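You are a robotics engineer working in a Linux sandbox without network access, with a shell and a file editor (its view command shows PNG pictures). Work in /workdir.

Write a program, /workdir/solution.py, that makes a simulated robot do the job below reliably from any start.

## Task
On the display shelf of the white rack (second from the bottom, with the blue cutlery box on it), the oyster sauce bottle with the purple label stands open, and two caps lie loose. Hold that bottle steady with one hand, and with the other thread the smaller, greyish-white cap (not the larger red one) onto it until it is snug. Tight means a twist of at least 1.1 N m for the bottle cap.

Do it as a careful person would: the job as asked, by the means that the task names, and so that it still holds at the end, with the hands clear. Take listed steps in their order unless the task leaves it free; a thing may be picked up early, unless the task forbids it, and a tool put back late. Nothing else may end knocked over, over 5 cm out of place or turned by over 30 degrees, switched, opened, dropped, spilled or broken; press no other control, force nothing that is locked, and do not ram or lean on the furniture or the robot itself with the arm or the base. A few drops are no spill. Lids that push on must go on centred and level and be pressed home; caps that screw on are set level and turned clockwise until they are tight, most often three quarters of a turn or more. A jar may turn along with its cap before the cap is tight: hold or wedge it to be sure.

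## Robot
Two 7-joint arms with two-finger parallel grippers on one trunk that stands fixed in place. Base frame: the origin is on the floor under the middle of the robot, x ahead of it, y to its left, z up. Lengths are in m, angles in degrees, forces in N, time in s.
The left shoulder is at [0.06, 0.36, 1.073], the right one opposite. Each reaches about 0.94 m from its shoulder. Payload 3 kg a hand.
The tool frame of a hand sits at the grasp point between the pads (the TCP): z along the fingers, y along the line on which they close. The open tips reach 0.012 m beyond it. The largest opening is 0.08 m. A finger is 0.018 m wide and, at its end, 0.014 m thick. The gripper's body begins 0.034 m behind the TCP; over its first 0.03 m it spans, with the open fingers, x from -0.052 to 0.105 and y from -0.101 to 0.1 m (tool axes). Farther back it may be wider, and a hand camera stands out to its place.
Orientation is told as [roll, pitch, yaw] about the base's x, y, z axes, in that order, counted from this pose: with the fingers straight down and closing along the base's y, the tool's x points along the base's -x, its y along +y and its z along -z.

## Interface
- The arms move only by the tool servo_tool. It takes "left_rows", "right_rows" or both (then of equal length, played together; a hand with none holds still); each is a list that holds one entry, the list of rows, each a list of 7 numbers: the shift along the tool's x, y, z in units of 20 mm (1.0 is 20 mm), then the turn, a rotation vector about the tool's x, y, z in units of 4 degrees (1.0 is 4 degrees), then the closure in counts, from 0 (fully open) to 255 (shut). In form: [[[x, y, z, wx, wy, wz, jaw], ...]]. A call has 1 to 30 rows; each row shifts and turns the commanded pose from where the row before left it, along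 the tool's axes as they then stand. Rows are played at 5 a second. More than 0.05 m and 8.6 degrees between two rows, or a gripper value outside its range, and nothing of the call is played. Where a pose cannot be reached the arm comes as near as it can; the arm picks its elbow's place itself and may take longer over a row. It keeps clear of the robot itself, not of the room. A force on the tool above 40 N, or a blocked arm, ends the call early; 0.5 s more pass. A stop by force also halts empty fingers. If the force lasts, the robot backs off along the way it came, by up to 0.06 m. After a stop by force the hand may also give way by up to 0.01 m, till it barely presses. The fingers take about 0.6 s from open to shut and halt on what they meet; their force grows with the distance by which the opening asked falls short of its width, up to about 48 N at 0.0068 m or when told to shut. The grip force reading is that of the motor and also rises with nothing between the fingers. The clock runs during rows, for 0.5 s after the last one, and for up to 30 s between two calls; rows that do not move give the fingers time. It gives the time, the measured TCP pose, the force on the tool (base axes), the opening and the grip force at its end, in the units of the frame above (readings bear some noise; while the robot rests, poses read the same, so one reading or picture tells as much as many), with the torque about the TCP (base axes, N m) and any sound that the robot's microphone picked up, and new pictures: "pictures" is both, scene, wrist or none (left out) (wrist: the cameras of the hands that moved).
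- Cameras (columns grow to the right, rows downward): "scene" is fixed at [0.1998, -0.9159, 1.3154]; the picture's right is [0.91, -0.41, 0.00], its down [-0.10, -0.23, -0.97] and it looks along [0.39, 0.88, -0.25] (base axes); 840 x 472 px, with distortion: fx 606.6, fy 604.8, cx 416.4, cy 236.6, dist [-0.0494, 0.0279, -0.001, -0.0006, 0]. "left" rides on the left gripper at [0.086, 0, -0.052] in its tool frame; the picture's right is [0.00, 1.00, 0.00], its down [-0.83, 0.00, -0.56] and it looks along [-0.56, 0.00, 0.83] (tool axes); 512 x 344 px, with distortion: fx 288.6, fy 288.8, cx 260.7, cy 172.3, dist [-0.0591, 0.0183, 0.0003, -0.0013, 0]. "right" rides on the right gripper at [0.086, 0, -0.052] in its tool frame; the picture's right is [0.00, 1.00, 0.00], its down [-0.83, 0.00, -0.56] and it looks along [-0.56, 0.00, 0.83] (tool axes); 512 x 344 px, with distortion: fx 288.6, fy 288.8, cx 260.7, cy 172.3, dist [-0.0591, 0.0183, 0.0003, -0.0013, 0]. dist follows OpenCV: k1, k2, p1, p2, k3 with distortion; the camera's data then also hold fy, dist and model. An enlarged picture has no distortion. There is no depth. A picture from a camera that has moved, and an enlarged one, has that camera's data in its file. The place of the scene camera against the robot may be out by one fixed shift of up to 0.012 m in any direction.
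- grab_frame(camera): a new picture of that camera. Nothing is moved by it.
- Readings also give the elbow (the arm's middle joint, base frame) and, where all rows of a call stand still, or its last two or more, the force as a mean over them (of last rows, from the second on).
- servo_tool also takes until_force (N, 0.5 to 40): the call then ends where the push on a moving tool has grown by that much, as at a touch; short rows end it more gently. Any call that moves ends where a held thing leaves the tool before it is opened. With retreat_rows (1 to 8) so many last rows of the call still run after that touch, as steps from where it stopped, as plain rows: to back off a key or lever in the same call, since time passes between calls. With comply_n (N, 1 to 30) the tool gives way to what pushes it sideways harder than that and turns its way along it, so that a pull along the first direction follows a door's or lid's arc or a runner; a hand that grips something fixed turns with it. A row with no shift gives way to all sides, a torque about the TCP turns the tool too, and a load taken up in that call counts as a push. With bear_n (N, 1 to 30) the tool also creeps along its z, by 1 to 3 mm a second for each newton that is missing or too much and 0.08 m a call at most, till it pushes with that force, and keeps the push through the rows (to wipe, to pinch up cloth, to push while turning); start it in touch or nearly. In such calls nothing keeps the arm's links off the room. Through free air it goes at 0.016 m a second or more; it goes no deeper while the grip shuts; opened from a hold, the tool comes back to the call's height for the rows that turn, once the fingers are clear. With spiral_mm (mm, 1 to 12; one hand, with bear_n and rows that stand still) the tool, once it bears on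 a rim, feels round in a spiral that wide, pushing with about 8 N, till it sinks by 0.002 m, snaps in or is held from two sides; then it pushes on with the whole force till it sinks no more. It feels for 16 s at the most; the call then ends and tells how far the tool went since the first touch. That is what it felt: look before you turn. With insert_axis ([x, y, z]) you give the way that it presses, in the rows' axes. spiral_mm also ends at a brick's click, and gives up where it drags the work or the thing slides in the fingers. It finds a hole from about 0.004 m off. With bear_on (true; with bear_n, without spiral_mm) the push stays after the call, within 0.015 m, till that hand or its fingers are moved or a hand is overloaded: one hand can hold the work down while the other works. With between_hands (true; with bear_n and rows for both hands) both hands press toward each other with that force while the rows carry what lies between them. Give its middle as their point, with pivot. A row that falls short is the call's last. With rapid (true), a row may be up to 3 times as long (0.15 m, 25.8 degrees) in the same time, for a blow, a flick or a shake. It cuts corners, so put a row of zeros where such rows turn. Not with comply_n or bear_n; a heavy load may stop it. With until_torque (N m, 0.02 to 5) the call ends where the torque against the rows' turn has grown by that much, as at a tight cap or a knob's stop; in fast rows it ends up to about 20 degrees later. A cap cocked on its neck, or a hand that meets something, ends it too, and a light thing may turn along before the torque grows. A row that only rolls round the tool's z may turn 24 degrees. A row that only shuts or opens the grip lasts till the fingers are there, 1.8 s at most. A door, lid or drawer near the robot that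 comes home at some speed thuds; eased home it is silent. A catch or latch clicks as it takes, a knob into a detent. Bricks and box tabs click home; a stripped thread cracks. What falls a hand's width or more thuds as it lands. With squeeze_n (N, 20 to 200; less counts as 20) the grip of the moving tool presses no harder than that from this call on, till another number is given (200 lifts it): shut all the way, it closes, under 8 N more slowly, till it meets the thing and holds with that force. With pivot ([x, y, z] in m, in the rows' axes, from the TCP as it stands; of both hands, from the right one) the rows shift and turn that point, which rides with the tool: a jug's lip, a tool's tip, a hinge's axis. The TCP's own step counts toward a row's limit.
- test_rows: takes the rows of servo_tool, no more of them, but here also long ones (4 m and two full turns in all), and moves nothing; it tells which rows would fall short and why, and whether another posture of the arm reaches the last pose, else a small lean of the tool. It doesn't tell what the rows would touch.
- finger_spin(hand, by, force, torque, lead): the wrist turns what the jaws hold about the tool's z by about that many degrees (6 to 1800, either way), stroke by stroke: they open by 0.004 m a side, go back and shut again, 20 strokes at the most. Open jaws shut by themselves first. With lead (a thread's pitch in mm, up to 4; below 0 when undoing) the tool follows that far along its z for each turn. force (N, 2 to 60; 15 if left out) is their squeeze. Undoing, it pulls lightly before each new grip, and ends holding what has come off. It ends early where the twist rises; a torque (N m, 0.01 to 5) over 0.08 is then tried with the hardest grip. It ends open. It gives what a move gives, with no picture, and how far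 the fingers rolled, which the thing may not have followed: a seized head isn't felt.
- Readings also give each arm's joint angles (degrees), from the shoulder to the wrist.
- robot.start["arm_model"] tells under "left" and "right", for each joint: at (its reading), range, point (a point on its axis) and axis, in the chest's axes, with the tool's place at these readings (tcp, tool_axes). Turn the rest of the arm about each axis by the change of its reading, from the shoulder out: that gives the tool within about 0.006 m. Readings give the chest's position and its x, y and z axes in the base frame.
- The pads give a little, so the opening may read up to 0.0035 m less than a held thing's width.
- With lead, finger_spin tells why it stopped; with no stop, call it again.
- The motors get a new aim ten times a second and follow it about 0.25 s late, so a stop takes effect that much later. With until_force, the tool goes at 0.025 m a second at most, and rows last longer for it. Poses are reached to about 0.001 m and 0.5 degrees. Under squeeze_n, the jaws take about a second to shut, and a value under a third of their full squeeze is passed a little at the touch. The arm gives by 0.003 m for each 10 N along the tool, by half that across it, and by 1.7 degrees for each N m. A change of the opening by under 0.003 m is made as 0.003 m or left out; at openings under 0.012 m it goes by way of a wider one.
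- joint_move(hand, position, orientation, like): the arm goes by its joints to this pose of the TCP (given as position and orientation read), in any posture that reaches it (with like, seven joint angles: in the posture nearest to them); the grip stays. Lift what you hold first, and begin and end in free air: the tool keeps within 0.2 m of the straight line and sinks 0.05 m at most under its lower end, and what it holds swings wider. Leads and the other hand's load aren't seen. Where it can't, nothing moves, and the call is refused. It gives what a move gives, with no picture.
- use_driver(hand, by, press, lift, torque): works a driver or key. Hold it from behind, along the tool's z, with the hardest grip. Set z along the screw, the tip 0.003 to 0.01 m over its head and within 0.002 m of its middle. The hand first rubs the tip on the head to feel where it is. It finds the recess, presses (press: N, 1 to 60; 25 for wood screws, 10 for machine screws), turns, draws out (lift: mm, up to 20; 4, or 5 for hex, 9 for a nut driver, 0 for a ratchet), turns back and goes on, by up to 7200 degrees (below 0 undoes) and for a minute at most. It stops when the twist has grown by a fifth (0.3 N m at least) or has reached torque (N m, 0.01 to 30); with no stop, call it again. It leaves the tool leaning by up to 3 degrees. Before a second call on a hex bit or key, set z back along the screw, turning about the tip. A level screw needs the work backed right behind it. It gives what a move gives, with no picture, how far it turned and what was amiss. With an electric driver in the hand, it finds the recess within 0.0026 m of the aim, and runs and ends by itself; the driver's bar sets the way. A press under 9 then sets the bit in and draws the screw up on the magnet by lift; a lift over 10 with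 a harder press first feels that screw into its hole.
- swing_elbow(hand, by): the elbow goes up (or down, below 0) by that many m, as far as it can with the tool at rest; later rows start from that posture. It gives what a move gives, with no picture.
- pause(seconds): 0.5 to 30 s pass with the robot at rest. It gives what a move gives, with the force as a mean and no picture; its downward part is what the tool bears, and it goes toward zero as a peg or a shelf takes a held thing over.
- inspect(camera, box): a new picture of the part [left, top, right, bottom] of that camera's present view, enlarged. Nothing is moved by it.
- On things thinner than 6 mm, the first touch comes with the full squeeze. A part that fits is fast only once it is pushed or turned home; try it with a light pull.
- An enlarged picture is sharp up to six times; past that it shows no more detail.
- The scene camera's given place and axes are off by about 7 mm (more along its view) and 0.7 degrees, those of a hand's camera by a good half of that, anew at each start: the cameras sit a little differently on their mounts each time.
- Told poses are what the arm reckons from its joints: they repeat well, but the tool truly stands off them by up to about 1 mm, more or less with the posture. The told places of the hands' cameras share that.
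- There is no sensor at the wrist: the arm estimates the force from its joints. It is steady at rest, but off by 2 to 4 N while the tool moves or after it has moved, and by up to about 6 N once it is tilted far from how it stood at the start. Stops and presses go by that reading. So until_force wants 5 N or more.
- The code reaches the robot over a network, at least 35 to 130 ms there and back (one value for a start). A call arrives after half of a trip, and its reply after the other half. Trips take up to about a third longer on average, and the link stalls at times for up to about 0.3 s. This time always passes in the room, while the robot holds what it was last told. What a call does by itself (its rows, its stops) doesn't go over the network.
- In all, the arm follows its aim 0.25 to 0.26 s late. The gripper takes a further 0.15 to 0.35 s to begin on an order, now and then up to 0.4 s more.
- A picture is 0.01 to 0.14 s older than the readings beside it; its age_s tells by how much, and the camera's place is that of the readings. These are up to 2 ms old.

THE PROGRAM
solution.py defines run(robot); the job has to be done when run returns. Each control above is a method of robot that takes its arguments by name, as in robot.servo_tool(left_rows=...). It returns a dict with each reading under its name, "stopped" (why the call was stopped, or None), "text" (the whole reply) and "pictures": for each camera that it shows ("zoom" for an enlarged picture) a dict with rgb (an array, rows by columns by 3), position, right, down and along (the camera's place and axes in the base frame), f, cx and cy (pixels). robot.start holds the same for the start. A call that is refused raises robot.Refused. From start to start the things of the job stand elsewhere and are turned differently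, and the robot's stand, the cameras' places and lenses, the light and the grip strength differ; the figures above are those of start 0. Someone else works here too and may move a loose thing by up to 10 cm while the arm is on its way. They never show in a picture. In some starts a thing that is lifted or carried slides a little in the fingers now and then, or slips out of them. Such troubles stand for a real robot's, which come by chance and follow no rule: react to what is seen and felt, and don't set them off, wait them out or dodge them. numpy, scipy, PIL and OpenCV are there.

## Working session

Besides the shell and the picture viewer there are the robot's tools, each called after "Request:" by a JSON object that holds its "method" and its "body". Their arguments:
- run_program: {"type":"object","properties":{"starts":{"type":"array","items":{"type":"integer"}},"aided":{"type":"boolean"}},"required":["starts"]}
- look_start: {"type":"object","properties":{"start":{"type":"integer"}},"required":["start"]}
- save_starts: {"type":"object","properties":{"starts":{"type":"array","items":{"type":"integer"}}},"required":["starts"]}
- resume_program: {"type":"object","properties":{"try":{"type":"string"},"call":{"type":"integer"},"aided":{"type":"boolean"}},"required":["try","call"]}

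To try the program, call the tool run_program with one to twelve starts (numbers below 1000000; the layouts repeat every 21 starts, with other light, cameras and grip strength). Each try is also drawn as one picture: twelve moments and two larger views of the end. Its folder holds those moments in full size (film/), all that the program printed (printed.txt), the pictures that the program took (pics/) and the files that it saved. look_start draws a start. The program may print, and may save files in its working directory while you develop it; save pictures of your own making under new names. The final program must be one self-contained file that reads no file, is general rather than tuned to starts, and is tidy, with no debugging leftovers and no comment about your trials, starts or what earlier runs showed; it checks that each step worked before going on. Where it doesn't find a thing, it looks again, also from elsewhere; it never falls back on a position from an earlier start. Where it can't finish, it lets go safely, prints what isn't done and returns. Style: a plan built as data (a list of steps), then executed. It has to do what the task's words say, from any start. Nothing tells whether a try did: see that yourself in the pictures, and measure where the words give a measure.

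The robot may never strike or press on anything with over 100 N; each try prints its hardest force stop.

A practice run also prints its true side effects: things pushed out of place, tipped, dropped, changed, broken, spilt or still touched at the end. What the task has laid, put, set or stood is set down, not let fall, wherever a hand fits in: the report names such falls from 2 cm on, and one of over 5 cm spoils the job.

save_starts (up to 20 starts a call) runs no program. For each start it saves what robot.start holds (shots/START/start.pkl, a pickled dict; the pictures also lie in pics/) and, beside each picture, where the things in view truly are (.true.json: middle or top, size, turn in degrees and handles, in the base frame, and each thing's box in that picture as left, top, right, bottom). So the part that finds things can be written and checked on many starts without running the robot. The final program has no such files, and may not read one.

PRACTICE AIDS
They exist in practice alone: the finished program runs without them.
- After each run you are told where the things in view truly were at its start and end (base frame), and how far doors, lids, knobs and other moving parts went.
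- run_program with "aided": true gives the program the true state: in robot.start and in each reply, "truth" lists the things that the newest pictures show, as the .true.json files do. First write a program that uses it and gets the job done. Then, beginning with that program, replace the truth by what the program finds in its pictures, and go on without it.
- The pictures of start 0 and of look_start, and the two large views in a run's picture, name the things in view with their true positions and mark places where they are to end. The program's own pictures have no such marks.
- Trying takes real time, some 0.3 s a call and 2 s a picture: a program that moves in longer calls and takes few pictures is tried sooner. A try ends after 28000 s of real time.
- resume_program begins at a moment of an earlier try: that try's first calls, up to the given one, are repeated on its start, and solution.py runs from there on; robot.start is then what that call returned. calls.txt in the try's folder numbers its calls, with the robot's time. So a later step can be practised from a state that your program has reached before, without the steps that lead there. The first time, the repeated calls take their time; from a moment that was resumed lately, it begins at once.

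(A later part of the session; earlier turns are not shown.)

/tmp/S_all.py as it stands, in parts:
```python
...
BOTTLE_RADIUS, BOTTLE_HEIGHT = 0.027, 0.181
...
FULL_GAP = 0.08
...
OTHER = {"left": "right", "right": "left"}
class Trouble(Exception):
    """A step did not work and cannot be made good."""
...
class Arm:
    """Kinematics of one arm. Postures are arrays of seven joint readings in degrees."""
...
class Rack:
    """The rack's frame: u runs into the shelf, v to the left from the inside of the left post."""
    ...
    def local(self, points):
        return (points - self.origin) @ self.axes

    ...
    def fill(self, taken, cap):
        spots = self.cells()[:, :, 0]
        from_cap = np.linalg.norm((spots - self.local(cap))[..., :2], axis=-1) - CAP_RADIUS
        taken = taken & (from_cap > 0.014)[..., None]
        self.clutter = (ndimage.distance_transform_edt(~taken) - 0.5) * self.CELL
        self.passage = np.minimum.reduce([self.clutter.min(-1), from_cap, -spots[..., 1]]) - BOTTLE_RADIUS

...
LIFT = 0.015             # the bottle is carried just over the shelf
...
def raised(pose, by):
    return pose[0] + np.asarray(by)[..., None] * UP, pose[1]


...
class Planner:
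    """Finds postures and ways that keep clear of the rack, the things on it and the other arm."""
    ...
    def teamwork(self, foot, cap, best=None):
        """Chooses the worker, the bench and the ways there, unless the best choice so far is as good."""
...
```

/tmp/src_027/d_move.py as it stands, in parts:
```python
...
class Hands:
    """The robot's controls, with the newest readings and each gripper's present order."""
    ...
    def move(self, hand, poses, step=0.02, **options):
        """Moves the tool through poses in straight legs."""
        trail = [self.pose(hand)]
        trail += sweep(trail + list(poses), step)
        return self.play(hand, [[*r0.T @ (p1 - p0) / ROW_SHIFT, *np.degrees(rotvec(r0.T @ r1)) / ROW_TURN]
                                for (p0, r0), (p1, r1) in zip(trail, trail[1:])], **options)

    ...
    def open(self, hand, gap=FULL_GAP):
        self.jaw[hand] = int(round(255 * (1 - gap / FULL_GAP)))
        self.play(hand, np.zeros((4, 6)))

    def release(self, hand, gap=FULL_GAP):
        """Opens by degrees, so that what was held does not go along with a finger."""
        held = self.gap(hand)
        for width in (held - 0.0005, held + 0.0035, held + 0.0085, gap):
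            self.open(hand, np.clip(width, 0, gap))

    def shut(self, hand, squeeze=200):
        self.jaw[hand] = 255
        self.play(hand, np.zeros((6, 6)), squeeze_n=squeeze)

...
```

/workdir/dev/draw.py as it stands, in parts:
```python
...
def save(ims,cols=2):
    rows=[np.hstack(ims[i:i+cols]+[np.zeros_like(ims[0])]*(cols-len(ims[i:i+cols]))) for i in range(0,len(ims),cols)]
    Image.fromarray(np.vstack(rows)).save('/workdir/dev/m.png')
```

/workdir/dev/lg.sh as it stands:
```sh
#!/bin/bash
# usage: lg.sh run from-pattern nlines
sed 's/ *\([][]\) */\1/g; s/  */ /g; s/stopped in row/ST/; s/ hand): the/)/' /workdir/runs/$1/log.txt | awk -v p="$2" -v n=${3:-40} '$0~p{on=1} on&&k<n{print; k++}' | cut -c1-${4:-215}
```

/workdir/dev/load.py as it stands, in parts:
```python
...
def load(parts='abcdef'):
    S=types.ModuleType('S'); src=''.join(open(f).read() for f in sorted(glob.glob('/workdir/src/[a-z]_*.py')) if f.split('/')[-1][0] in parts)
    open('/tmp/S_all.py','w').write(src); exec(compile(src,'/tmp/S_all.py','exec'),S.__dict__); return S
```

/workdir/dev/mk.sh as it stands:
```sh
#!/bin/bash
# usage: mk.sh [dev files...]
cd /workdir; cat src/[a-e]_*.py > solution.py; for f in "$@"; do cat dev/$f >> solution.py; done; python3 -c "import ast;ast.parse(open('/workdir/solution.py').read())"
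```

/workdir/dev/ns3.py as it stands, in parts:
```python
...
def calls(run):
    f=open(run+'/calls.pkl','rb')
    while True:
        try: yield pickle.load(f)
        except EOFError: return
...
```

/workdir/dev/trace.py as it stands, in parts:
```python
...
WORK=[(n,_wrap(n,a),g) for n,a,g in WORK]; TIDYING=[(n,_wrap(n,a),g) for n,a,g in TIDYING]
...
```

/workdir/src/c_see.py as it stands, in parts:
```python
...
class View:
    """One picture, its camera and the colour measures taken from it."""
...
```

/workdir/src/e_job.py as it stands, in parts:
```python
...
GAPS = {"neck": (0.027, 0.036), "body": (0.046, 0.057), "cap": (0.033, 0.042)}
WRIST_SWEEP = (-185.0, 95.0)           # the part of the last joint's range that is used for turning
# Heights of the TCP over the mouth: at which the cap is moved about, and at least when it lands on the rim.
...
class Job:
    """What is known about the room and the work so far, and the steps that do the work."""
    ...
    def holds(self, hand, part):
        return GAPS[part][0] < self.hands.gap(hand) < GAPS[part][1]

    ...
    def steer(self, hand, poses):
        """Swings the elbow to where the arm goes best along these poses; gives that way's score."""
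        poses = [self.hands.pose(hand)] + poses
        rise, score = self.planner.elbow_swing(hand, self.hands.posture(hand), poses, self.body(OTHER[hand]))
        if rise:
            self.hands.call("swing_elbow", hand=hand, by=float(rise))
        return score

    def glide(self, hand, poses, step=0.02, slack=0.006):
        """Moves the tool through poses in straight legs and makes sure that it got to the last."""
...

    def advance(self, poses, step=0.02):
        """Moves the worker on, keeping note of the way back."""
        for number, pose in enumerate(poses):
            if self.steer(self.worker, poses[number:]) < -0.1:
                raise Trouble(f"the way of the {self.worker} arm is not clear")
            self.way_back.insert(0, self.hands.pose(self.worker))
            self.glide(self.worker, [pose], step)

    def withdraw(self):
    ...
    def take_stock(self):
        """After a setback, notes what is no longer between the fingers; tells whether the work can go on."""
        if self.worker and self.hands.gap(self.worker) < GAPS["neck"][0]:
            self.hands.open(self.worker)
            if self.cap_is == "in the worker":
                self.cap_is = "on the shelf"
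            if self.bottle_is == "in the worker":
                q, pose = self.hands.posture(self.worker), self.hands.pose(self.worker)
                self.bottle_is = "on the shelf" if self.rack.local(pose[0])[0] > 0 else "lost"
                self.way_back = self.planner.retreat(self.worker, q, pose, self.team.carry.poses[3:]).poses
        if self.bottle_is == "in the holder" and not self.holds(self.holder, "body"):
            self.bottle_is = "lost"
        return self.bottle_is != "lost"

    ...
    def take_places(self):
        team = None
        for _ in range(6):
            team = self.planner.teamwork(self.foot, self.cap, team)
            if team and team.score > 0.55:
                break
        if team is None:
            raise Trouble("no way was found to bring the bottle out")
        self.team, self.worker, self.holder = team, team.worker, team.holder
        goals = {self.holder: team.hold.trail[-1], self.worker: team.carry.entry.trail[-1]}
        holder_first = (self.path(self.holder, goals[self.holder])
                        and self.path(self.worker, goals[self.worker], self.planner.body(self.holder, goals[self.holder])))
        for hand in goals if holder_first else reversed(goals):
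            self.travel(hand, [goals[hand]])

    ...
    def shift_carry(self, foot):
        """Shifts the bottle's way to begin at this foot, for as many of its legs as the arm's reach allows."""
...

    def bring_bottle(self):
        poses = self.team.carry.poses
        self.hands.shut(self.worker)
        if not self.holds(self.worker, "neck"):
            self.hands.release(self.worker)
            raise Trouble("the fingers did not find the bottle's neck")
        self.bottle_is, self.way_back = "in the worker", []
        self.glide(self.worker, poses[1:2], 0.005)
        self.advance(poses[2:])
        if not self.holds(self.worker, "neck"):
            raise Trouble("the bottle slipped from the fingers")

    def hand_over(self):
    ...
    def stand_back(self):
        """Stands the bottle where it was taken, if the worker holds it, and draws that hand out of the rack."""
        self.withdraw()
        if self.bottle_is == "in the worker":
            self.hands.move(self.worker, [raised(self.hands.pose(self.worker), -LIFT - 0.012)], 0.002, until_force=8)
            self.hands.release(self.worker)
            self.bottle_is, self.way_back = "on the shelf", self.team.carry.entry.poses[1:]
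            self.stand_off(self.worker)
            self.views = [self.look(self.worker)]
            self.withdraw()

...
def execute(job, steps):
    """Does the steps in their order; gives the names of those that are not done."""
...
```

```bash
cd /workdir; cat > dev/t33.py <<'E'
import sys,glob,re,numpy as np
for f in sorted(glob.glob('/workdir/runs/'+sys.argv[1]+'/log.txt')):
    for part in re.findall(r'== %s\n(.*?)\n==' % sys.argv[2],open(f).read(),re.S):
        rows=[]
        for l in part.split('\n'):
            m=re.match(r' *(\d+) t\d+ (\w+) (\w)(\{.*\})? \[(.*?)\] gap ([\d.]+).*F \[(.*?)\].* b \(\[(.*?)\], (.*?), (.*?)\)',l)
            if m and m[2]=='servo' and float(m[6])<.0395: rows.append((np.array(m[5].split(),float),float(m[6]),np.array(m[7].split(),float),np.array(eval(m[8]))))
        if rows: print(f.split('/')[-2][:3]+'_'+f.split('start')[1][:-8],'%.1f'%(rows[0][1]*1000),' '.join('%+.0f:%+.0f'%((r[0][2]-r[3][2]-.08)*1000,(r[1]-rows[0][1])*1e4) for r in rows))
E
python3 dev/t33.py '0[23]*' 'bring the bottle out' | tail -42 | cut -c1-130; python3 dev/t33.py '0[23]*' 'stand the bottle back' | cut -c1-130
```

```text
020_42 32.1 -0:+0 +1:+0 +1:-3
020_43 32.0 -0:+0 -0:+0 -1:+0 -2:+0
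020_44 32.3 +0:+0 +3:-3 +3:-3 +3:-3
020_45 31.5 -1:+0 -0:+0 -0:+0
020_46 32.2 +1:+0 +1:+0 +2:-3
020_47 31.9 -2:+0 -1:+0 +0:-4 -0:-4
025_48 32.0 +1:+0 +1:+0 +2:+0 +1:+0 +2:+0
025_49 31.8 -1:+0 -1:+0 -1:+0 -1:+2 -1:+0
025_51 31.6 +0:+0 +1:+0
025_52 31.7 -0:+0 -1:+0 -0:+0 -0:+0 +0:+0 +0:+0 +2:-2
025_53 32.0 -1:+0 -0:+0 -1:+0 -1:+0 -1:+0 -1:-1
025_54 31.9 -0:+0 -0:+0 +0:+0 +1:+0 -0:+0 -0:+0 +0:+0
025_55 32.2 +1:+0 -0:+0 +0:+0 -0:+0 -0:+0
027_50 32.3 +1:+0 +1:+0 +1:+0 +3:-2 +3:-2 +4:-2 +4:-2 +3:-2
027_51 31.6 +1:+0 +11:+16
027_56 32.2 +1:+0 +1:+0 +0:+0 -0:+0 +0:+0 -0:+0 +1:+0 +0:+0 +1:+0 +1:+0
027_57 31.9 +0:+0 +0:+0 +0:+0 +0:+0 -0:+0 +1:+0 +30:-319
027_58 32.2 +0:+0 +0:+0 +1:+0 +1:+0 +0:+0 +0:+0 +1:+0
027_59 31.9 +1:+0 +1:+0 +0:+0 +1:+0 +1:+0
027_60 31.9 -0:+0 +0:+0 -0:+0 -0:+0 -0:+0 +1:+0 +1:+0 -0:+0 +1:+0
027_61 31.8 -1:+0 -0:+0 -0:+0 -0:+0 -1:+0 -0:+0 -1:+0 -1:+0
027_62 32.0 -0:+0 +0:+0 -0:+0 +1:+0 +0:+0
029_51 32.1 -0:+0 -0:+0 +0:+0 -0:+0 +0:+0 +3:-2 +4:-2
029_56 32.2 +0:+0 +0:+0 +1:+0 +0:+0 +0:+0 +0:+0 +1:+0 +1:+0 +1:+0 +2:+0
029_57 31.9 +1:+0 +1:+0 +1:+0 +1:+0 +1:+0 +1:+0 +1:+0 +1:+0
029_59 31.9 +1:+0 +1:+0 +1:+0 +1:+0 +1:+0
029_65 32.1 +1:+0 +1:+0 +1:+0 +1:+0 +1:+0
029_81 32.2 +1:+0 +1:+0
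029_81 32.1 -0:+0 -0:+0 -0:+0 -1:-2 +0:-2 -0:-2 +5:-6 +5:-6
030_102 32.3 +0:+0 +1:+0 +1:+0 +1:+0 +1:+0 +1:+0 +1:+0 +1:+0 +1:+0 +1:+0 -0:+0
030_71 31.9 -1:+0 -0:+0 -1:+0 -1:+0 -1:+0 -0:+0 +1:-3 +1:-3 +1:-4
030_72 32.2 +3:+0 +2:+0 +2:+0 +2:+0 +5:+0 +8:-3 +9:-5
030_77 32.2 +2:+0 +15:-10 +15:-8 +15:-8 +18:-10 +18:-10 +19:-10 +19:-10 +18:-10 +17:-10 +17:-10
030_78 31.7 +1:+0 +1:+0 +1:+0 +1:+0 +1:+0 +2:+0 +2:+0 +1:+0 +2:+0
030_82 32.3 +1:+0 +1:+0 +1:+0 +1:+0 +1:+0 +1:+0 +1:+0 +1:+0 +1:+0 +2:-4 +2:-4 +2:-4 +2:-8
029_51 37.3 +4:+0 +5:+0 +4:+2 +5:+2 +5:+2 +5:+2 +5:+2
029_56 37.4 +4:+0 +3:+0 +3:+0 +2:+0 +2:+0 +3:+0 +3:+0 +3:+0 +3:+0 +3:+0
029_57 37.2 +0:+0 +1:+0 +1:+0 +1:-1 +1:-1 -0:-1 +1:+0 +1:+0
029_59 37.4 +3:+0 +3:+0 +3:+0 +3:+0 +3:+0
029_65 37.3 +6:+0 +6:+0 +6:+0 +5:+0 +5:+0
029_81 37.4 +6:+0 +6:+0 +6:+0 +6:+0 +6:+2 +6:+2 +6:+3 +6:+3
030_102 37.6 +7:+0 +6:+0 +6:+0 +6:+0 +7:+0 +7:+0 +6:+0 +6:+0 +6:+0 +7:+0 +6:+7
030_71 37.1 +5:+0 +4:+0 +4:+0 +4:+0 +4:+0 +4:+0 +3:+0 +4:+0 +4:+0
030_72 37.6 +4:+0 +4:+0 +4:+0 +4:+0 +4:+2 +4:+0 +4:+7
030_77 37.4 +8:+0 +8:+0 +8:+0 +8:+0 +8:+0 +9:+0 +9:+0 +9:+0 +9:+0 +9:+0
030_78 37.0 +4:+0 +4:+0 +4:+0 +4:+0 +3:+0 +4:+0 +3:+0 +3:+0 +3:+6
030_82 37.6 +3:+0 +4:+0 +3:+0 +4:+0 +4:+0 +4:+0 +3:+0 +4:+0 +4:+0 +3:+0 +3:+0 +3:+0 +3:+0
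```

```bash
cd /workdir; dev/lg.sh 027_start57 "== bring the bottle out" 11 230 | tail -5; dev/lg.sh 027_start51 "== bring the bottle out" 5 230; dev/lg.sh 030_start82 "== bring the bottle out" 22 190 | tail -8; python3 dev/t33.py '01*' 'bring the bottle out' | cut -c1-100 | tail -24
```

```text
163 t266 servo l[0.5283 -0.2401 0.9871]gap 0.0319/0.0800 g46 F[0.9 -0.2 -4.4]Tz 0.02/-0.16 q7 -183 sc 0.67 b ([0.529, -0.241, 0.906], -108.0, 0) c ([0.57, -0.07, 0.807], -90.0, 0) 
164 t268 servo l[0.408 -0.3049 0.9867]gap 0.0000/0.0800 g35 F[1. -1.3 1.2]Tz 0.18/-0.21 q7 -180 sc 0.72 b ([0.441, -0.238, 0.877], -86.0, 48) c ([0.57, -0.07, 0.807], -90.0, 0) ST 7 (left) held thing left the tool; the comman
!! TROUBLE ST 7 (left) held thing left the tool; the commanded pose is now the measured one
 cpu 0.0
165 t270 servo l[0.4077 -0.3048 0.9867]gap 0.0800/0.0800 g0 F[1.6 -0.8 0.9]Tz 0.05/-0.22 q7 -180 sc 0.72 b ([0.441, -0.238, 0.877], -86.0, 48) c ([0.57, -0.07, 0.807], -90.0, 0) 
== bring the bottle out
 72 t116 servo r{'squeeze_n': 200}[0.8651 -0.5331 0.9715]gap 0.0316/0.0799 g49 F[3.5 0.8 -1.2]Tz -0.21/-0.16 q7 93 sc 0.17 b ([0.868, -0.534, 0.891], 93.0, 0) c ([0.745, -0.583, 0.831], 105.0, 90) 
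 73 t117 servo r[0.8653 -0.5336 0.9811]gap 0.0332/0.0799 g0 F[3. -0.7 -2.]Tz -0.09/-0.18 q7 94 sc -0.05 b ([0.868, -0.534, 0.89], 91.0, 0) c ([0.745, -0.583, 0.831], 105.0, 90) ST 3 (right) arm was blocked (forearm on somethi
!! TROUBLE ST 3 (right) arm was blocked (forearm on something outside); the commanded pose is now the measured one
 cpu 0.0
107 t169 servo r[0.3504 0.1976 1.0917]gap 0.0315/0.0802 g42 F[0.2 -0.3 -4.5]Tz -0.25/-0.18 q7 -176 sc 2.43 b ([0.35, 0.2, 1.01], 167.0, 0) c None 
 cpu 0.5
== hold the bottle steady
108 t172 servo l[0.3509 0.2025 0.9797]gap 0.0802/0.0315 g0 F[1.9 0. -2.2]Tz -0.26/-0.24 q7 -145 sc 1.25 b ([0.351, 0.2, 1.01], 167.0, 0) c None 
109 t174 servo l{'squeeze_n': 200}[0.3511 0.2026 0.9795]gap 0.0517/0.0315 g41 F[2.2 0. -2.1]Tz -0.18/-0.30 q7 -144 sc 1.26 b ([0.35, 0.2, 1.01], 167.0, 0) c None 
110 t175 servo r[0.3508 0.1978 1.0923]gap 0.0319/0.0517 g5 F[0.9 -0.5 -6.3]Tz -0.22/-0.21 q7 -177 sc 1.67 b ([0.35, 0.2, 1.01], 167.0, 0) c None 
111 t177 servo r[0.3508 0.1979 1.0922]gap 0.0350/0.0517 g0 F[1.7 -0.5 -1.1]Tz -0.16/-0.19 q7 -177 sc 1.66 b ([0.35, 0.2, 1.01], 167.0, 0) c None 
112 t179 servo r[0.3508 0.1979 1.0922]gap 0.0399/0.0517 g0 F[1.7 -0.4 -1.2]Tz -0.16/-0.17 q7 -177 sc 1.66 b ([0.35, 0.2, 1.01], 167.0, 0) c None 
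019_5 31.7 -1:+0 -0:+0 -1:+0 -1:+0
```

```bash
cd /workdir; ls runs/027_start57 runs/027_start57/film; sed -n 160,166p runs/027_start57/calls.txt | cut -c1-200; dev/lg.sh 027_start57 "== bring the bottle out" 8 200; cat dev/exp10.py | head -40
```

```text
runs/027_start57:
calls.pkl
calls.txt
film
film.png
log.txt
pics
printed.txt
solution.py
survey1.pkl
survey2.pkl
team1.pkl
team2.pkl
watchdog.txt

runs/027_start57/film:
00_0s.png
01_24s.png
02_76s.png
03_114s.png
04_143s.png
05_206s.png
06_258s.png
07_321s.png
08_400s.png
09_586s.png
10_725s.png
11_873s.png
160 260.7 s servo_tool
161 262.7 s servo_tool
162 264.2 s servo_tool
163 265.8 s servo_tool
164 268.0 s servo_tool
165 270.0 s servo_tool
166 272.1 s servo_tool
== bring the bottle out
158 t258 servo l{'squeeze_n': 200}[0.7915 -0.0655 0.9714]gap 0.0319/0.0800 g46 F[0.4 -0.2 -1.1]Tz 0.07/-0.38 q7 -170 sc 1.00 b ([0.793, -0.066, 0.891], -53.0, 0) c ([0.739, -0.186, 0.831], 150.0, 90) 
159 t259 servo l[0.792 -0.0655 0.9862]gap 0.0319/0.0800 g46 F[0.5 0.3 -6.5]Tz 0.04/-0.38 q7 -168 sc 0.62 b ([0.793, -0.066, 0.906], -53.0, 0) c ([0.739, -0.186, 0.831], 150.0, 90) 
160 t261 servo l[0.7466 -0.0601 0.9863]gap 0.0319/0.0800 g46 F[1. -0.2 -4.7]Tz 0.21/-0.37 q7 -174 sc 0.60 b ([0.747, -0.061, 0.906], -53.0, 0) c ([0.739, -0.186, 0.831], 150.0, 90) 
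161 t263 servo l[0.658 -0.1584 0.9871]gap 0.0319/0.0800 g46 F[2.1 -0.2 -4.5]Tz 0.06/-0.39 q7 -188 sc 0.59 b ([0.659, -0.159, 0.907], -77.0, 0) c ([0.739, -0.186, 0.831], 150.0, 90) 
162 t264 servo l[0.613 -0.2164 0.986]gap 0.0319/0.0800 g46 F[0.8 -0.6 -3.6]Tz 0.16/-0.35 q7 -187 sc 0.60 b ([0.613, -0.217, 0.906], -86.0, 0) c ([0.739, -0.186, 0.831], 150.0, 90) 
163 t266 servo l[0.5283 -0.2401 0.9871]gap 0.0319/0.0800 g46 F[0.9 -0.2 -4.4]Tz 0.02/-0.16 q7 -183 sc 0.67 b ([0.529, -0.241, 0.906], -108.0, 0) c ([0.57, -0.07, 0.807], -90.0, 0) 
164 t268 servo l[0.408 -0.3049 0.9867]gap 0.0000/0.0800 g35 F[1. -1.3 1.2]Tz 0.18/-0.21 q7 -180 sc 0.72 b ([0.441, -0.238, 0.877], -86.0, 48) c ([0.57, -0.07, 0.807], -90.0, 0) ST 7 (left) held thing 
def run(robot):
    H=Hands(robot); arms={h:Arm(h,robot.start) for h in OTHER}; arm=arms['right']
    rack=Rack(0,0.70,5.0); P=Planner(arms,rack)
    def show(tag,ref=None):
        q=H.posture('right'); print(tag,q.round(1),'ez %.3f'%arm.links(q)[0][2,2],'' if ref is None else (q-ref).round(1),flush=True); return q
    def go(q):
        q=np.array(q,float); best=None
        for q1 in np.arange(-90,91,5):
            q[0]=q1; s=min(P.score('right',q,P.body('left',H.posture('left')))*0+rack.clearance(arm.balls(q)[4:],BALL_RADIUS[4:]),apart(arm.balls(q),BALL_RADIUS,P.body('left',H.posture('left'))),arm.balls(q)[4:,0].min()+.3)
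            if best is None or min(s,.12)-.0002*abs(q1-30)>best[0]: best=(min(s,.12)-.0002*abs(q1-30),q.copy())
        q=best[1]; print('== goal',q,'room %.2f'%best[0])
        path=[H.posture('right'),q]; H.jump(arm,path); show('jm',q)
        for _ in range(2): H.jump(arm,[H.posture('right'),q]); show('jm again',q)
        return q
    for q in ([0,85,-80,100,120,60,0],[0,60,-70,100,155,80,0],[0,50,-60,100,100,40,105],[0,84,-82,112,152,40,98],[0,55,-70,100,90,60,0]):
        try:
            go(q); r=show('start')
            H.play('right',[[0]*6]*10); r=show('still',r)
            for k in range(2):
                H.play('right',[[0,0,.1*(-1)**i,0,0,0] for i in range(10)]); r=show('wiggle',r)
            for k in range(2):
                for s in (1,-1):
                    p,a=H.pose('right'); tr,_=arm.follow(r,sweep([(p,a),(p+s*.05*unit(a[:,2]*[1,1,0]),a)]))
                    H.move('right',[(p+s*.05*unit(a[:,2]*[1,1,0]),a)],0.02 if k else 0.005); r=show('fwd%d rows %d'%(s,3 if k else 10),tr[-1])
            for by in (-.02,-.02,-.02,.02):
                p0=H.pose('right')[0]; rep=H.call('swing_elbow',hand='right',by=by); r=show('swing %.2f tcp %s'%(by,((H.pose('right')[0]-p0)*1000).round(1)),r); 
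            print(rep['text'][:200].replace('\n',' | '))
            H.play('right',[[0,0,.1*(-1)**i,0,0,0] for i in range(10)]); r=show('wiggle',r)
        except Trouble as e: print('trouble',e)
```

```bash
cd /workdir; python3 - <<'E'
import pickle
f=open('runs/027_start57/calls.pkl','rb')
while True:
    c=pickle.load(f)
    if c[0]==164: break
rows=c[2]['left_rows'][0]; print(len(rows),[round(x,2) for x in rows[0]],c[3]['left'][0],c[4]['left'][0])
open('solution.py','w').write('''
ROWS=%r
def run(robot):
    for k in range(0,len(ROWS)):
        r=robot.servo_tool(left_rows=[ROWS[k:k+1]],pictures="wrist" if k%%2 else "scene")
        print(k,r["left_position"],r["left_finger_gap"],r["left_contact_force"],[(t["centre"],t["yaw"],t["tilt"]) for t in r["truth"] if t["name"]=="oyster sauce bottle" and t["centre"][2]<1.15],r["stopped"])
        if r["stopped"]: break
'''%rows)
E
```

```text
7 [-0.01, 0.98, -0.01, -0.45, 0.0, 0.26, 255] [  33.    37.4   18.2  108.9  -14.8  -23.5 -182.8] [  35.9   37.9   24.3  110.3  -23.8  -22.9 -180.5]
```

Request:
{"method": "resume_program", "body": {"try": "027_start57", "call": 163, "aided": true}}

```text
start 57: the program ran to its end; ended at 271 s after 7 calls; force stops 0; side effects: oyster was pushed out of place; oyster is still touched; picture: runs/031_start57/film.png
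truly, at the start (base frame, m): oyster sauce bottle middle [0.792, -0.066, 0.89], turned -53.0 degrees; magnetic price tag middle [0.447, -0.254, 1.215], turned -90.0 degrees; magnetic price tag middle [0.447, 0.15, 1.215], turned -90.0 degrees; magnetic price tag middle [0.447, 0.032, 1.215], turned -90.0 degrees; magnetic price tag middle [0.447, -0.086, 1.215], turned -90.0 degrees; oyster sauce bottle middle [0.536, -0.208, 1.326], turned -100.0 degrees; oyster sauce bottle middle [0.533, -0.321, 1.326], turned -89.0 degrees; rice vinegar bottle middle [0.534, -0.09, 1.357], turned -77.0 degrees; magnetic price tag middle [0.447, -0.44, 1.215], turned -90.0 degrees; oyster sauce bottle middle [0.645, -0.204, 1.326], turned -90.0 degrees; light soy sauce bottle middle [0.535, 0.146, 1.357], turned -77.0 degrees; sugar jar middle [0.538, -0.441, 1.283], turned -88.0 degrees; dark soy sauce bottle middle [0.538, 0.034, 1.357], turned -89.0 degrees; magnetic price tag middle [0.447, -0.558, 1.215], turned -90.0 degrees; display cutlery box lid middle [0.636, 0.175, 0.868], turned to -0.0 degrees (shut 0.0, open 110.0); cutlery box middle [0.636, 0.176, 0.831], turned -86.0 degrees
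truly, at the end (base frame, m): oyster sauce bottle middle [0.421, -0.267, 0.905], turned -131.0 degrees; jar lid middle [0.52, -0.35, 0.81], turned -90.0 degrees; magnetic price tag middle [0.447, -0.254, 1.215], turned -90.0 degrees; jar lid middle [0.6, -0.476, 0.888], turned -92.0 degrees; sugar jar middle [0.6, -0.476, 0.847], turned -92.0 degrees; light soy sauce bottle middle [0.683, -0.284, 0.831], turned 150.0 degrees; magnetic price tag middle [0.447, -0.048, 0.772], turned -90.0 degrees; magnetic price tag middle [0.447, -0.086, 1.215], turned -90.0 degrees; jar lid middle [0.608, -0.549, 0.932], turned -104.0 degrees; msg seasoning jar middle [0.608, -0.549, 0.871], turned -104.0 degrees; oyster sauce bottle middle [0.536, -0.208, 1.326], turned -100.0 degrees; bottle cap middle [0.739, -0.186, 0.831], turned 150.0 degrees; bamboo salt jar middle [0.611, -0.615, 0.854], turned -104.0 degrees; magnetic price tag middle [0.447, 0.032, 1.215], turned -90.0 degrees; rice vinegar bottle middle [0.534, -0.09, 1.357], turned -77.0 degrees
truly, parts that move: display cutlery box lid turns from 0 (shut) to 110 (open) degrees: -0 at the start, -0 to -0 on the way, -0 at the end
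0 [0.5117, -0.2492, 0.9871] 0.0319 [2.3, 0.2, -3.8] [([0.512, -0.249, 0.907], -110.0, 0)] None
1 [0.4938, -0.2582, 0.9873] 0.0319 [1.6, 0.7, -4.1] [([0.493, -0.259, 0.907], -112.0, 0)] None
2 [0.4765, -0.2679, 0.9869] 0.0319 [1.0, -0.8, -4.0] [([0.476, -0.268, 0.907], -114.0, 1)] None
3 [0.4633, -0.2749, 0.9876] 0.0321 [8.0, 2.2, -3.6] [([0.466, -0.273, 0.907], -117.0, 3)] None
4 [0.4516, -0.2816, 0.9893] 0.0333 [16.7, 5.7, -1.0] [([0.461, -0.275, 0.908], -117.0, 9)] None
5 [0.4298, -0.2932, 0.9896] 0.0348 [7.9, 3.3, -0.7] [([0.446, -0.266, 0.909], -124.0, 23)] None
6 [0.4148, -0.3012, 0.9884] 0.0321 [13.4, 5.4, -1.4] [([0.421, -0.267, 0.905], -130.0, 25)] None
```

```bash
cd /workdir; ls runs/031_start57/pics runs/031_start57/film | head -40; python3 - <<'E'
from PIL import Image
import glob
f=sorted(glob.glob('/workdir/runs/031_start57/pics/*scene.png')); g=sorted(glob.glob('/workdir/runs/031_start57/pics/*left.png'))
a=Image.open(f[-2]); b=Image.open(g[-1]); im=Image.new('RGB',(a.width+b.width,a.height)); im.paste(a,(0,0)); im.paste(b,(a.width,0)); im.save('/workdir/dev/m.png')
E
```

```text
runs/031_start57/film:
00_0s.png
01_17s.png
02_36s.png
03_76s.png
04_94s.png
05_112s.png
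06_134s.png
07_157s.png
08_216s.png
09_240s.png
10_267s.png
11_271s.png

runs/031_start57/pics:
191_scene.json
191_scene.png
192_left.json
192_left.png
193_scene.json
193_scene.png
194_left.json
194_left.png
195_scene.json
195_scene.png
196_left.json
196_left.png
197_scene.json
197_scene.png
```

View /workdir/dev/m.png

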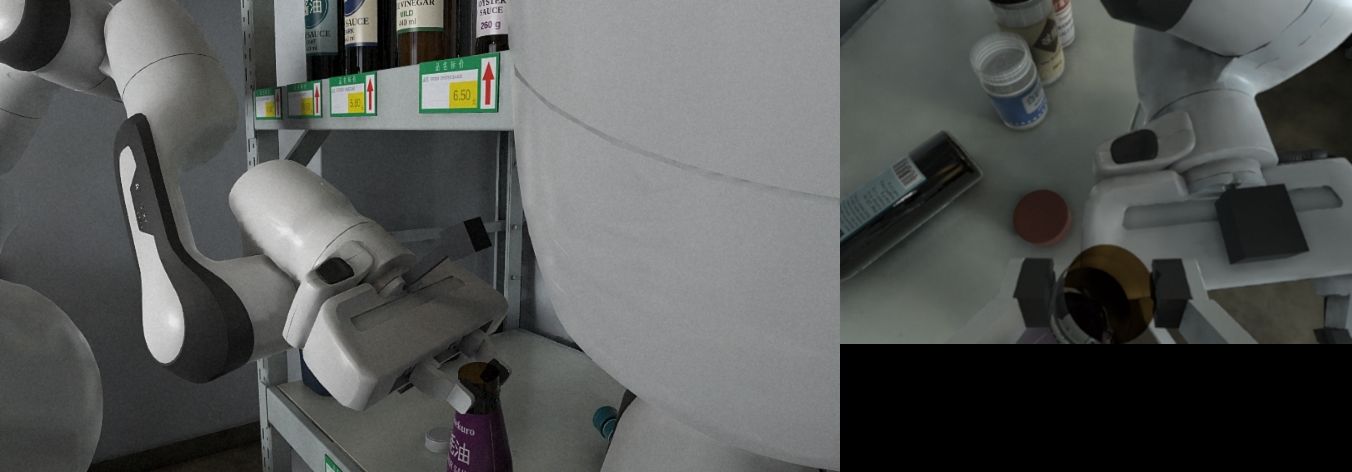

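```bash
cd /workdir; cp -r src /tmp/src_030; python3 - <<'E'
p='src/e_job.py'; s=open(p).read()
def rep(old,new):
    global s
    assert s.count(old)==1,old; s=s.replace(old,new)
rep('''    def advance(self, poses, step=0.02):
        """Moves the worker on, keeping note of the way back."""
        for number, pose in enumerate(poses):
            if self.steer(self.worker, poses[number:]) < -0.1:
                raise Trouble(f"the way of the {self.worker} arm is not clear")
            self.way_back.insert(0, self.hands.pose(self.worker))
            self.glide(self.worker, [pose], step)
''','''    def begin(self, poses, step=0.02):
        """Moves the worker to the first pose of this way, keeping note of the way back."""
        if self.steer(self.worker, poses) < -0.1:
            raise Trouble(f"the way of the {self.worker} arm is not clear")
        self.way_back.insert(0, self.hands.pose(self.worker))
        self.glide(self.worker, poses[:1], step)

    def advance(self, poses, step=0.02):
        for number in range(len(poses)):
            self.begin(poses[number:], step)
''')
rep('''        if self.worker and self.hands.gap(self.worker) < GAPS["neck"][0]:''','''        if self.worker and not (self.holds(self.worker, "neck") or self.holds(self.worker, "cap")):''')
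rep('''        for _ in range(6):
            team = self.planner.teamwork(self.foot, self.cap, team)
            if team and team.score > 0.55:
                break
''','''        for enough in np.arange(0.56, 0.3, -0.02):
            team = self.planner.teamwork(self.foot, self.cap, team)
            if team and team.score > enough:
                break
''')
rep('''    def bring_bottle(self):
        poses = self.team.carry.poses
        self.hands.shut(self.worker)
        if not self.holds(self.worker, "neck"):
            self.hands.release(self.worker)
            raise Trouble("the fingers did not find the bottle's neck")
        self.bottle_is, self.way_back = "in the worker", []
        self.glide(self.worker, poses[1:2], 0.005)
        self.advance(poses[2:])
        if not self.holds(self.worker, "neck"):
            raise Trouble("the bottle slipped from the fingers")
''','''    def lift_bottle(self, lifted):
        """Takes the standing bottle by its neck and lifts it to this pose; gives the gap of the new grip."""
        self.hands.shut(self.worker)
        if not self.holds(self.worker, "neck"):
            self.hands.release(self.worker)
            raise Trouble("the fingers did not find the bottle's neck")
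        if self.bottle_is == "on the shelf":
            self.bottle_is, self.way_back = "in the worker", []
        gap = self.hands.gap(self.worker)
        self.glide(self.worker, [lifted], 0.005)
        return gap

    def set_bottle_down(self, gap=FULL_GAP):
        self.hands.move(self.worker, [raised(self.hands.pose(self.worker), -LIFT - 0.012)], 0.002, until_force=8)
        self.hands.release(self.worker, gap)

    def bring_bottle(self):
        """Carries the bottle to the bench. If it slides while over the shelf, it is stood down and taken anew."""
        poses = self.team.carry.poses
        gap = self.lift_bottle(poses[1])
        for number, here in enumerate(poses[1:-1], 1):
            for _ in range(3):
                if gap - self.hands.gap(self.worker) > SLID and self.rack.local(here[0])[0] > 2 * BOTTLE_RADIUS:
                    self.set_bottle_down(0.06)
                    self.glide(self.worker, [raised(here, -LIFT)], 0.005)
                    gap = self.lift_bottle(here)
            self.begin(poses[number + 1:])
        if not self.holds(self.worker, "neck"):
            raise Trouble("the bottle slipped from the fingers")
''')
rep('''            self.hands.move(self.worker, [raised(self.hands.pose(self.worker), -LIFT - 0.012)], 0.002, until_force=8)
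            self.hands.release(self.worker)
            self.bottle_is, self.way_back = "on the shelf", self.team''','''            self.set_bottle_down()
            self.bottle_is, self.way_back = "on the shelf", self.team''')
rep('''WRIST_SWEEP = ''','''SLID = 0.00055                         # the pads give this much more once the neck has slid half off them
WRIST_SWEEP = ''')
open(p,'w').write(s)
E
dev/mk.sh trace.py
```

```text
(no output)
```

Request:
{"method": "run_program", "body": {"starts": [77,98,119], "aided": true}}

```text
start 77: the program ran to its end; ended at 410 s after 260 calls; force stops 0; side effects: none; picture: runs/032_start77/film.png
truly, at the start (base frame, m): oyster sauce bottle middle [0.819, -0.136, 0.89], turned 176.0 degrees; magnetic price tag middle [0.447, 0.114, 1.215], turned -90.0 degrees; magnetic price tag middle [0.447, -0.054, 1.215], turned -90.0 degrees; magnetic price tag middle [0.447, 0.232, 1.215], turned -90.0 degrees; magnetic price tag middle [0.447, -0.476, 1.215], turned -90.0 degrees; rice vinegar bottle middle [0.534, 0.11, 1.357], turned -77.0 degrees; oyster sauce bottle middle [0.536, -0.008, 1.326], turned -100.0 degrees; magnetic price tag middle [0.447, 0.35, 1.215], turned -90.0 degrees; dark soy sauce bottle middle [0.538, 0.235, 1.357], turned -89.0 degrees; oyster sauce bottle middle [0.533, -0.121, 1.326], turned -89.0 degrees; magnetic price tag middle [0.447, -0.24, 1.215], turned -90.0 degrees; rice vinegar bottle middle [0.642, 0.111, 1.357], turned -87.0 degrees; display carton flap middle [0.703, -0.565, 1.034], turned to -0.0 degrees (shut 0.0, open 170.0); sugar jar middle [0.539, -0.241, 1.283], turned -88.0 degrees; magnetic price tag middle [0.447, 0.152, 0.772], turned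 -90.0 degrees; bottle cap middle [0.57, 0.13, 0.807], turned -90.0 degrees
truly, at the end (base frame, m): oyster sauce bottle middle [0.819, -0.139, 0.89], turned 163.0 degrees; magnetic price tag middle [0.447, 0.35, 1.215], turned -90.0 degrees; magnetic price tag middle [0.447, 0.232, 1.215], turned -90.0 degrees; magnetic price tag middle [0.447, 0.114, 1.215], turned -90.0 degrees; dark soy sauce bottle middle [0.538, 0.235, 1.357], turned -89.0 degrees; display cutlery box lid middle [0.636, 0.376, 0.868], turned to -0.0 degrees (shut 0.0, open 110.0); magnetic price tag middle [0.447, 0.152, 0.772], turned -90.0 degrees; cutlery box middle [0.636, 0.376, 0.831], turned -85.0 degrees; rice vinegar bottle middle [0.534, 0.11, 1.357], turned -77.0 degrees; magnetic price tag middle [0.447, -0.054, 1.215], turned -90.0 degrees; oyster sauce bottle middle [0.536, -0.008, 1.326], turned -100.0 degrees
truly, parts that move: display carton flap turns from 0 (shut) to 170 (open) degrees: -0 at the start, -0 to -0 on the way, -0 at the end; display cutlery box lid turns from 0 (shut) to 110 (open) degrees: -0 at the start, -0 to -0 on the way, -0 at the end
The cap is tight and the bottle stands in its place.

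start 98: the program ran to its end; ended at 512 s after 328 calls; force stops 0; side effects: none; picture: runs/032_start98/film.png
truly, at the start (base frame, m): oyster sauce bottle middle [0.819, -0.136, 0.89], turned 176.0 degrees; spray bottle box middle [0.55, -0.62, 1.352], turned -87.0 degrees; bamboo salt jar middle [0.533, -0.473, 1.29], turned -77.0 degrees; jar lid middle [0.533, -0.473, 1.336], turned -77.0 degrees; magnetic price tag middle [0.447, 0.152, 0.772], turned -90.0 degrees; bottle cap middle [0.57, 0.13, 0.807], turned -90.0 degrees; bamboo salt jar middle [0.644, -0.479, 1.29], turned -83.0 degrees; display carton flap middle [0.703, -0.565, 1.034], turned to -0.0 degrees (shut 0.0, open 170.0); msg seasoning jar middle [0.533, -0.358, 1.307], turned -85.0 degrees; jar lid middle [0.644, -0.479, 1.336], turned -83.0 degrees; jar lid middle [0.52, -0.15, 0.81], turned -90.0 degrees; display cutlery box lid middle [0.636, 0.376, 0.868], turned to -0.0 degrees (shut 0.0, open 110.0); jar lid middle [0.533, -0.358, 1.368], turned -85.0 degrees; spray bottle box middle [0.703, -0.565, 0.916], turned -97.0 degrees; magnetic price tag middle [0.447, -0.132, 0.762], turned -90.0 degrees
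truly, at the end (base frame, m): oyster sauce bottle middle [0.826, -0.138, 0.89], turned -176.0 degrees; display cutlery box lid middle [0.636, 0.376, 0.868], turned to -0.0 degrees (shut 0.0, open 110.0); magnetic price tag middle [0.447, 0.152, 0.772], turned -90.0 degrees; cutlery box middle [0.636, 0.376, 0.831], turned -85.0 degrees
truly, parts that move: display carton flap turns from 0 (shut) to 170 (open) degrees: -0 at the start, -0 to -0 on the way, -0 at the end; display cutlery box lid turns from 0 (shut) to 110 (open) degrees: -0 at the start, -0 to -0 on the way, -0 at the end
The cap is tight and the bottle stands in its place.

start 119: the program ran to its end; ended at 418 s after 276 calls; force stops 0; side effects: none; picture: runs/032_start119/film.png
truly, at the start (base frame, m): oyster sauce bottle middle [0.819, -0.136, 0.89], turned 176.0 degrees; magnetic price tag middle [0.447, 0.114, 1.215], turned -90.0 degrees; magnetic price tag middle [0.447, -0.24, 1.215], turned -90.0 degrees; magnetic price tag middle [0.447, 0.232, 1.215], turned -90.0 degrees; magnetic price tag middle [0.447, -0.054, 1.215], turned -90.0 degrees; sugar jar middle [0.539, -0.241, 1.283], turned -88.0 degrees; oyster sauce bottle middle [0.533, -0.121, 1.326], turned -89.0 degrees; magnetic price tag middle [0.447, -0.358, 1.215], turned -90.0 degrees; magnetic price tag middle [0.447, 0.35, 1.215], turned -90.0 degrees; dark soy sauce bottle middle [0.538, 0.235, 1.357], turned -89.0 degrees; msg seasoning jar middle [0.533, -0.358, 1.307], turned -85.0 degrees; light soy sauce bottle middle [0.535, 0.346, 1.357], turned -77.0 degrees; sugar jar middle [0.648, -0.238, 1.283], turned -90.0 degrees; magnetic price tag middle [0.447, -0.476, 1.215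], turned -90.0 degrees; msg seasoning jar middle [0.643, -0.36, 1.307], turned -91.0 degrees; jar lid middle [0.6, -0.276, 0.888], turned -92.0 degrees
truly, at the end (base frame, m): oyster sauce bottle middle [0.821, -0.136, 0.89], turned 163.0 degrees; magnetic price tag middle [0.447, 0.35, 1.215], turned -90.0 degrees; magnetic price tag middle [0.447, 0.232, 1.215], turned -90.0 degrees; magnetic price tag middle [0.447, 0.114, 1.215], turned -90.0 degrees; light soy sauce bottle middle [0.535, 0.346, 1.357], turned -77.0 degrees; dark soy sauce bottle middle [0.538, 0.235, 1.357], turned -89.0 degrees; display cutlery box lid middle [0.636, 0.376, 0.868], turned to -0.0 degrees (shut 0.0, open 110.0); magnetic price tag middle [0.447, 0.152, 0.772], turned -90.0 degrees; cutlery box middle [0.636, 0.376, 0.831], turned -85.0 degrees; rice vinegar bottle middle [0.534, 0.11, 1.357], turned -77.0 degrees; magnetic price tag middle [0.447, -0.054, 1.215], turned -90.0 degrees; light soy sauce bottle middle [0.646, 0.353, 1.357], turned -93.0 degrees; dark soy sauce bottle middle [0.645, 0.229, 1.357], turned -92.0 degrees; oyster sauce bottle middle [0.536, -0.008, 1.326], turned -100.0 degrees
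truly, parts that move: display cutlery box lid turns from 0 (shut) to 110 (open) degrees: -0 at the start, -0 to -0 on the way, -0 at the end; display carton flap turns from 0 (shut) to 170 (open) degrees: -0 at the start, -0 to -0 on the way, -0 at the end
The cap is tight and the bottle stands in its place.
```

```bash
cd /workdir; python3 dev/moved.py '032*'; python3 dev/t33.py '032*' 'bring the bottle out'; for r in runs/032*; do grep -E "TROUBLE|team|landing" $r/log.txt | sed 's/  */ /g' | tr '\n' ';' | cut -c1-400; echo; done; dev/lg.sh 032_start77 "== bring the bottle out" 14 170 | grep -v steer
```

```text
032_start119 
032_start77 
032_start98 
032_119 32.2 +1:+0 +1:+0 +0:+0 +1:+0 +0:+0 +1:+0 +0:+0 +1:+0 +1:+0 +1:+0 +1:+0 +0:+0
032_77 32.4 -0:+0 -0:+0 -0:+0 +1:+0 -0:+0 +1:-2 +2:-2 +1:-2 +1:-2 +1:-2 +1:-2
032_98 32.3 +1:+0 +1:+0 +1:+0 +1:+0 +1:+0 +1:+0 +2:-4 +3:-4 +3:-6 +3:-6
 team right 0.38 [0.3 0.3 0.92] carry 0.38 dip 30 legs 12 entry 0.48 hold 0.67; landing 6.4 at [0. 0.]; landing 15.7 at [4.5 0. ]; landing 15.5 at [-4.5 0. ]; landing 6.0 at [0. 0.];

 team right 0.35 [0.3 0.3 0.92] carry 0.35 dip 30 legs 11 entry 0.50 hold 0.61; landing 15.7 at [0. 0.]; landing 16.1 at [4.5 0. ]; landing 16.2 at [-4.5 0. ]; landing 16.3 at [0. 0.]; landing 7.2 at [-1.3 0. ];

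 team right 0.42 [0.3 0.3 0.92] carry 0.42 dip 30 legs 10 entry 0.43 hold 0.54; landing 9.7 at [0. 0.]; landing 19.2 at [4.5 0. ]; landing 18.9 at [-4.5 0. ]; landing 9.8 at [0. 0.];

== bring the bottle out
 78 t123 servo r{'squeeze_n': 200}[0.8153 -0.1375 0.971]gap 0.0324/0.0799 g45 F[-0.8 0.7 -0.5]Tz 0.15/-0.20 q7 -156 sc 0.97 b ([0.818, -0.138, 0.891], 176.0, 1) c ([0.739
 79 t124 servo r[0.8152 -0.1374 0.9859]gap 0.0324/0.0799 g46 F[-1.5 0.4 -5.5]Tz 0.08/-0.20 q7 -159 sc 0.62 b ([0.819, -0.137, 0.906], 177.0, 1) c ([0.739, 0.014, 0.831], 
 80 t125 swing r{'by': 0.009655282515785402}[0.8152 -0.1375 0.9859]gap 0.0324/0.0799 g45 F[-1.1 0.1 -4.5]Tz 0.08/-0.20 q7 -157 sc 0.62 b ([0.819, -0.137, 0.906], 177.0, 1
 81 t126 servo r[0.7728 -0.1226 0.987]gap 0.0324/0.0799 g45 F[-1.8 0.3 -4.7]Tz 0.01/-0.26 q7 -156 sc 0.59 b ([0.776, -0.122, 0.907], 176.0, 1) c ([0.739, 0.014, 0.831], 1
 82 t128 servo r[0.8478 -0.0112 0.9867]gap 0.0324/0.0799 g45 F[-2.4 0.2 -4.4]Tz 0.06/-0.19 q7 -144 sc 0.56 b ([0.851, -0.01, 0.906], -177.0, 1) c ([0.739, 0.014, 0.831], 
 83 t131 servo r[0.7884 0.1207 0.9859]gap 0.0324/0.0799 g45 F[-1.2 -1. -3.8]Tz 0.12/-0.09 q7 -150 sc 0.62 b ([0.792, 0.122, 0.906], -163.0, 1) c ([0.739, 0.014, 0.831], 1
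 84 t132 swing r{'by': 0.007373861360772782}[0.7891 0.1201 0.9862]gap 0.0324/0.0799 g45 F[-2.3 -0.5 -4.2]Tz 0.14/-0.13 q7 -149 sc 0.62 b ([0.792, 0.121, 0.906], -163.0, 1
 85 t134 servo r[0.6467 0.1979 0.9863]gap 0.0322/0.0799 g45 F[-0.6 -0.1 -3.6]Tz 0.11/-0.15 q7 -163 sc 0.64 b ([0.65, 0.2, 0.905], -146.0, 1) c ([0.57, 0.13, 0.807], -90.0
```

```bash
cd /workdir; cat > dev/exp11.py <<'E'

def run(robot):
    R='/workdir/runs/030_start77/'
    d=pickle.load(open(R+'survey2.pkl','rb'))
    job=Job.__new__(Job); job.hands=Hands(robot); st=pickle.load(open('/workdir/shots/0/start.pkl','rb'))
    job.arms={h:Arm(h,st) for h in OTHER}; job.shifts=d['shifts']; job.views=[]; job.surveys=2
    job.scene=View(st['pictures']['scene'],fingers=False)
    rack=Rack(d['yaw'],0,0); rack.origin=d['origin']; rack.fill(np.unpackbits(d['taken'])[:np.prod(rack.GRID_SHAPE)].reshape(rack.GRID_SHAPE)>0,d['cap'])
    job.rack=rack; job.planner=Planner(job.arms,rack); job.team=T=pickle.load(open(R+'team2.pkl','rb')); job.worker,job.holder=T.worker,T.holder
    job.foot,job.cap=d['foot'],d['cap']; job.bottle_is=job.cap_is='on the shelf'; job.in_holder=job.cap_way=None; job.way_back=[]
    job.shift_carry(np.array([0.8176,-0.1375,0.8]))
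    print(execute(job,[(n,a,None) for n,a,g in WORK[5:7]]))
E
dev/mk.sh trace.py exp11.py; sed -n 128,131p runs/030_start77/calls.txt
```

```text
128 212.4 s servo_tool
129 214.0 s servo_tool
130 216.4 s servo_tool
131 217.7 s servo_tool
```

Request:
{"method": "resume_program", "body": {"try": "030_start77", "call": 129, "aided": true}}

```text
start 77: the program ran to its end; ended at 274 s after 34 calls; force stops 0; side effects: oyster was pushed out of place; oyster is still touched; picture: runs/033_start77/film.png
truly, at the start (base frame, m): oyster sauce bottle middle [0.819, -0.136, 0.89], turned 176.0 degrees; magnetic price tag middle [0.447, 0.114, 1.215], turned -90.0 degrees; magnetic price tag middle [0.447, -0.054, 1.215], turned -90.0 degrees; magnetic price tag middle [0.447, 0.232, 1.215], turned -90.0 degrees; magnetic price tag middle [0.447, -0.476, 1.215], turned -90.0 degrees; rice vinegar bottle middle [0.534, 0.11, 1.357], turned -77.0 degrees; oyster sauce bottle middle [0.536, -0.008, 1.326], turned -100.0 degrees; magnetic price tag middle [0.447, 0.35, 1.215], turned -90.0 degrees; dark soy sauce bottle middle [0.538, 0.235, 1.357], turned -89.0 degrees; oyster sauce bottle middle [0.533, -0.121, 1.326], turned -89.0 degrees; magnetic price tag middle [0.447, -0.24, 1.215], turned -90.0 degrees; rice vinegar bottle middle [0.642, 0.111, 1.357], turned -87.0 degrees; display carton flap middle [0.703, -0.565, 1.034], turned to -0.0 degrees (shut 0.0, open 170.0); sugar jar middle [0.539, -0.241, 1.283], turned -88.0 degrees; magnetic price tag middle [0.447, 0.152, 0.772], turned -90.0 degrees; bottle cap middle [0.57, 0.13, 0.807], turned -90.0 degrees
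truly, at the end (base frame, m): oyster sauce bottle middle [0.3, 0.298, 1.008], turned -78.0 degrees; magnetic price tag middle [0.447, 0.35, 1.215], turned -90.0 degrees; magnetic price tag middle [0.447, 0.232, 1.215], turned -90.0 degrees; magnetic price tag middle [0.447, 0.114, 1.215], turned -90.0 degrees; magnetic price tag middle [0.447, 0.152, 0.772], turned -90.0 degrees; dark soy sauce bottle middle [0.538, 0.235, 1.357], turned -89.0 degrees; display cutlery box lid middle [0.636, 0.376, 0.868], turned to -0.0 degrees (shut 0.0, open 110.0); bottle cap middle [0.57, 0.13, 0.807], turned -90.0 degrees; cutlery box middle [0.636, 0.376, 0.831], turned -85.0 degrees; rice vinegar bottle middle [0.534, 0.11, 1.357], turned -77.0 degrees; magnetic price tag middle [0.447, -0.054, 1.215], turned -90.0 degrees; oyster sauce bottle middle [0.536, -0.008, 1.326], turned -100.0 degrees
truly, parts that move: display carton flap turns from 0 (shut) to 170 (open) degrees: -0 at the start, -0 to -0 on the way, -0 at the end; display cutlery box lid turns from 0 (shut) to 110 (open) degrees: -0 at the start, -0 to -0 on the way, -0 at the end
[]
```

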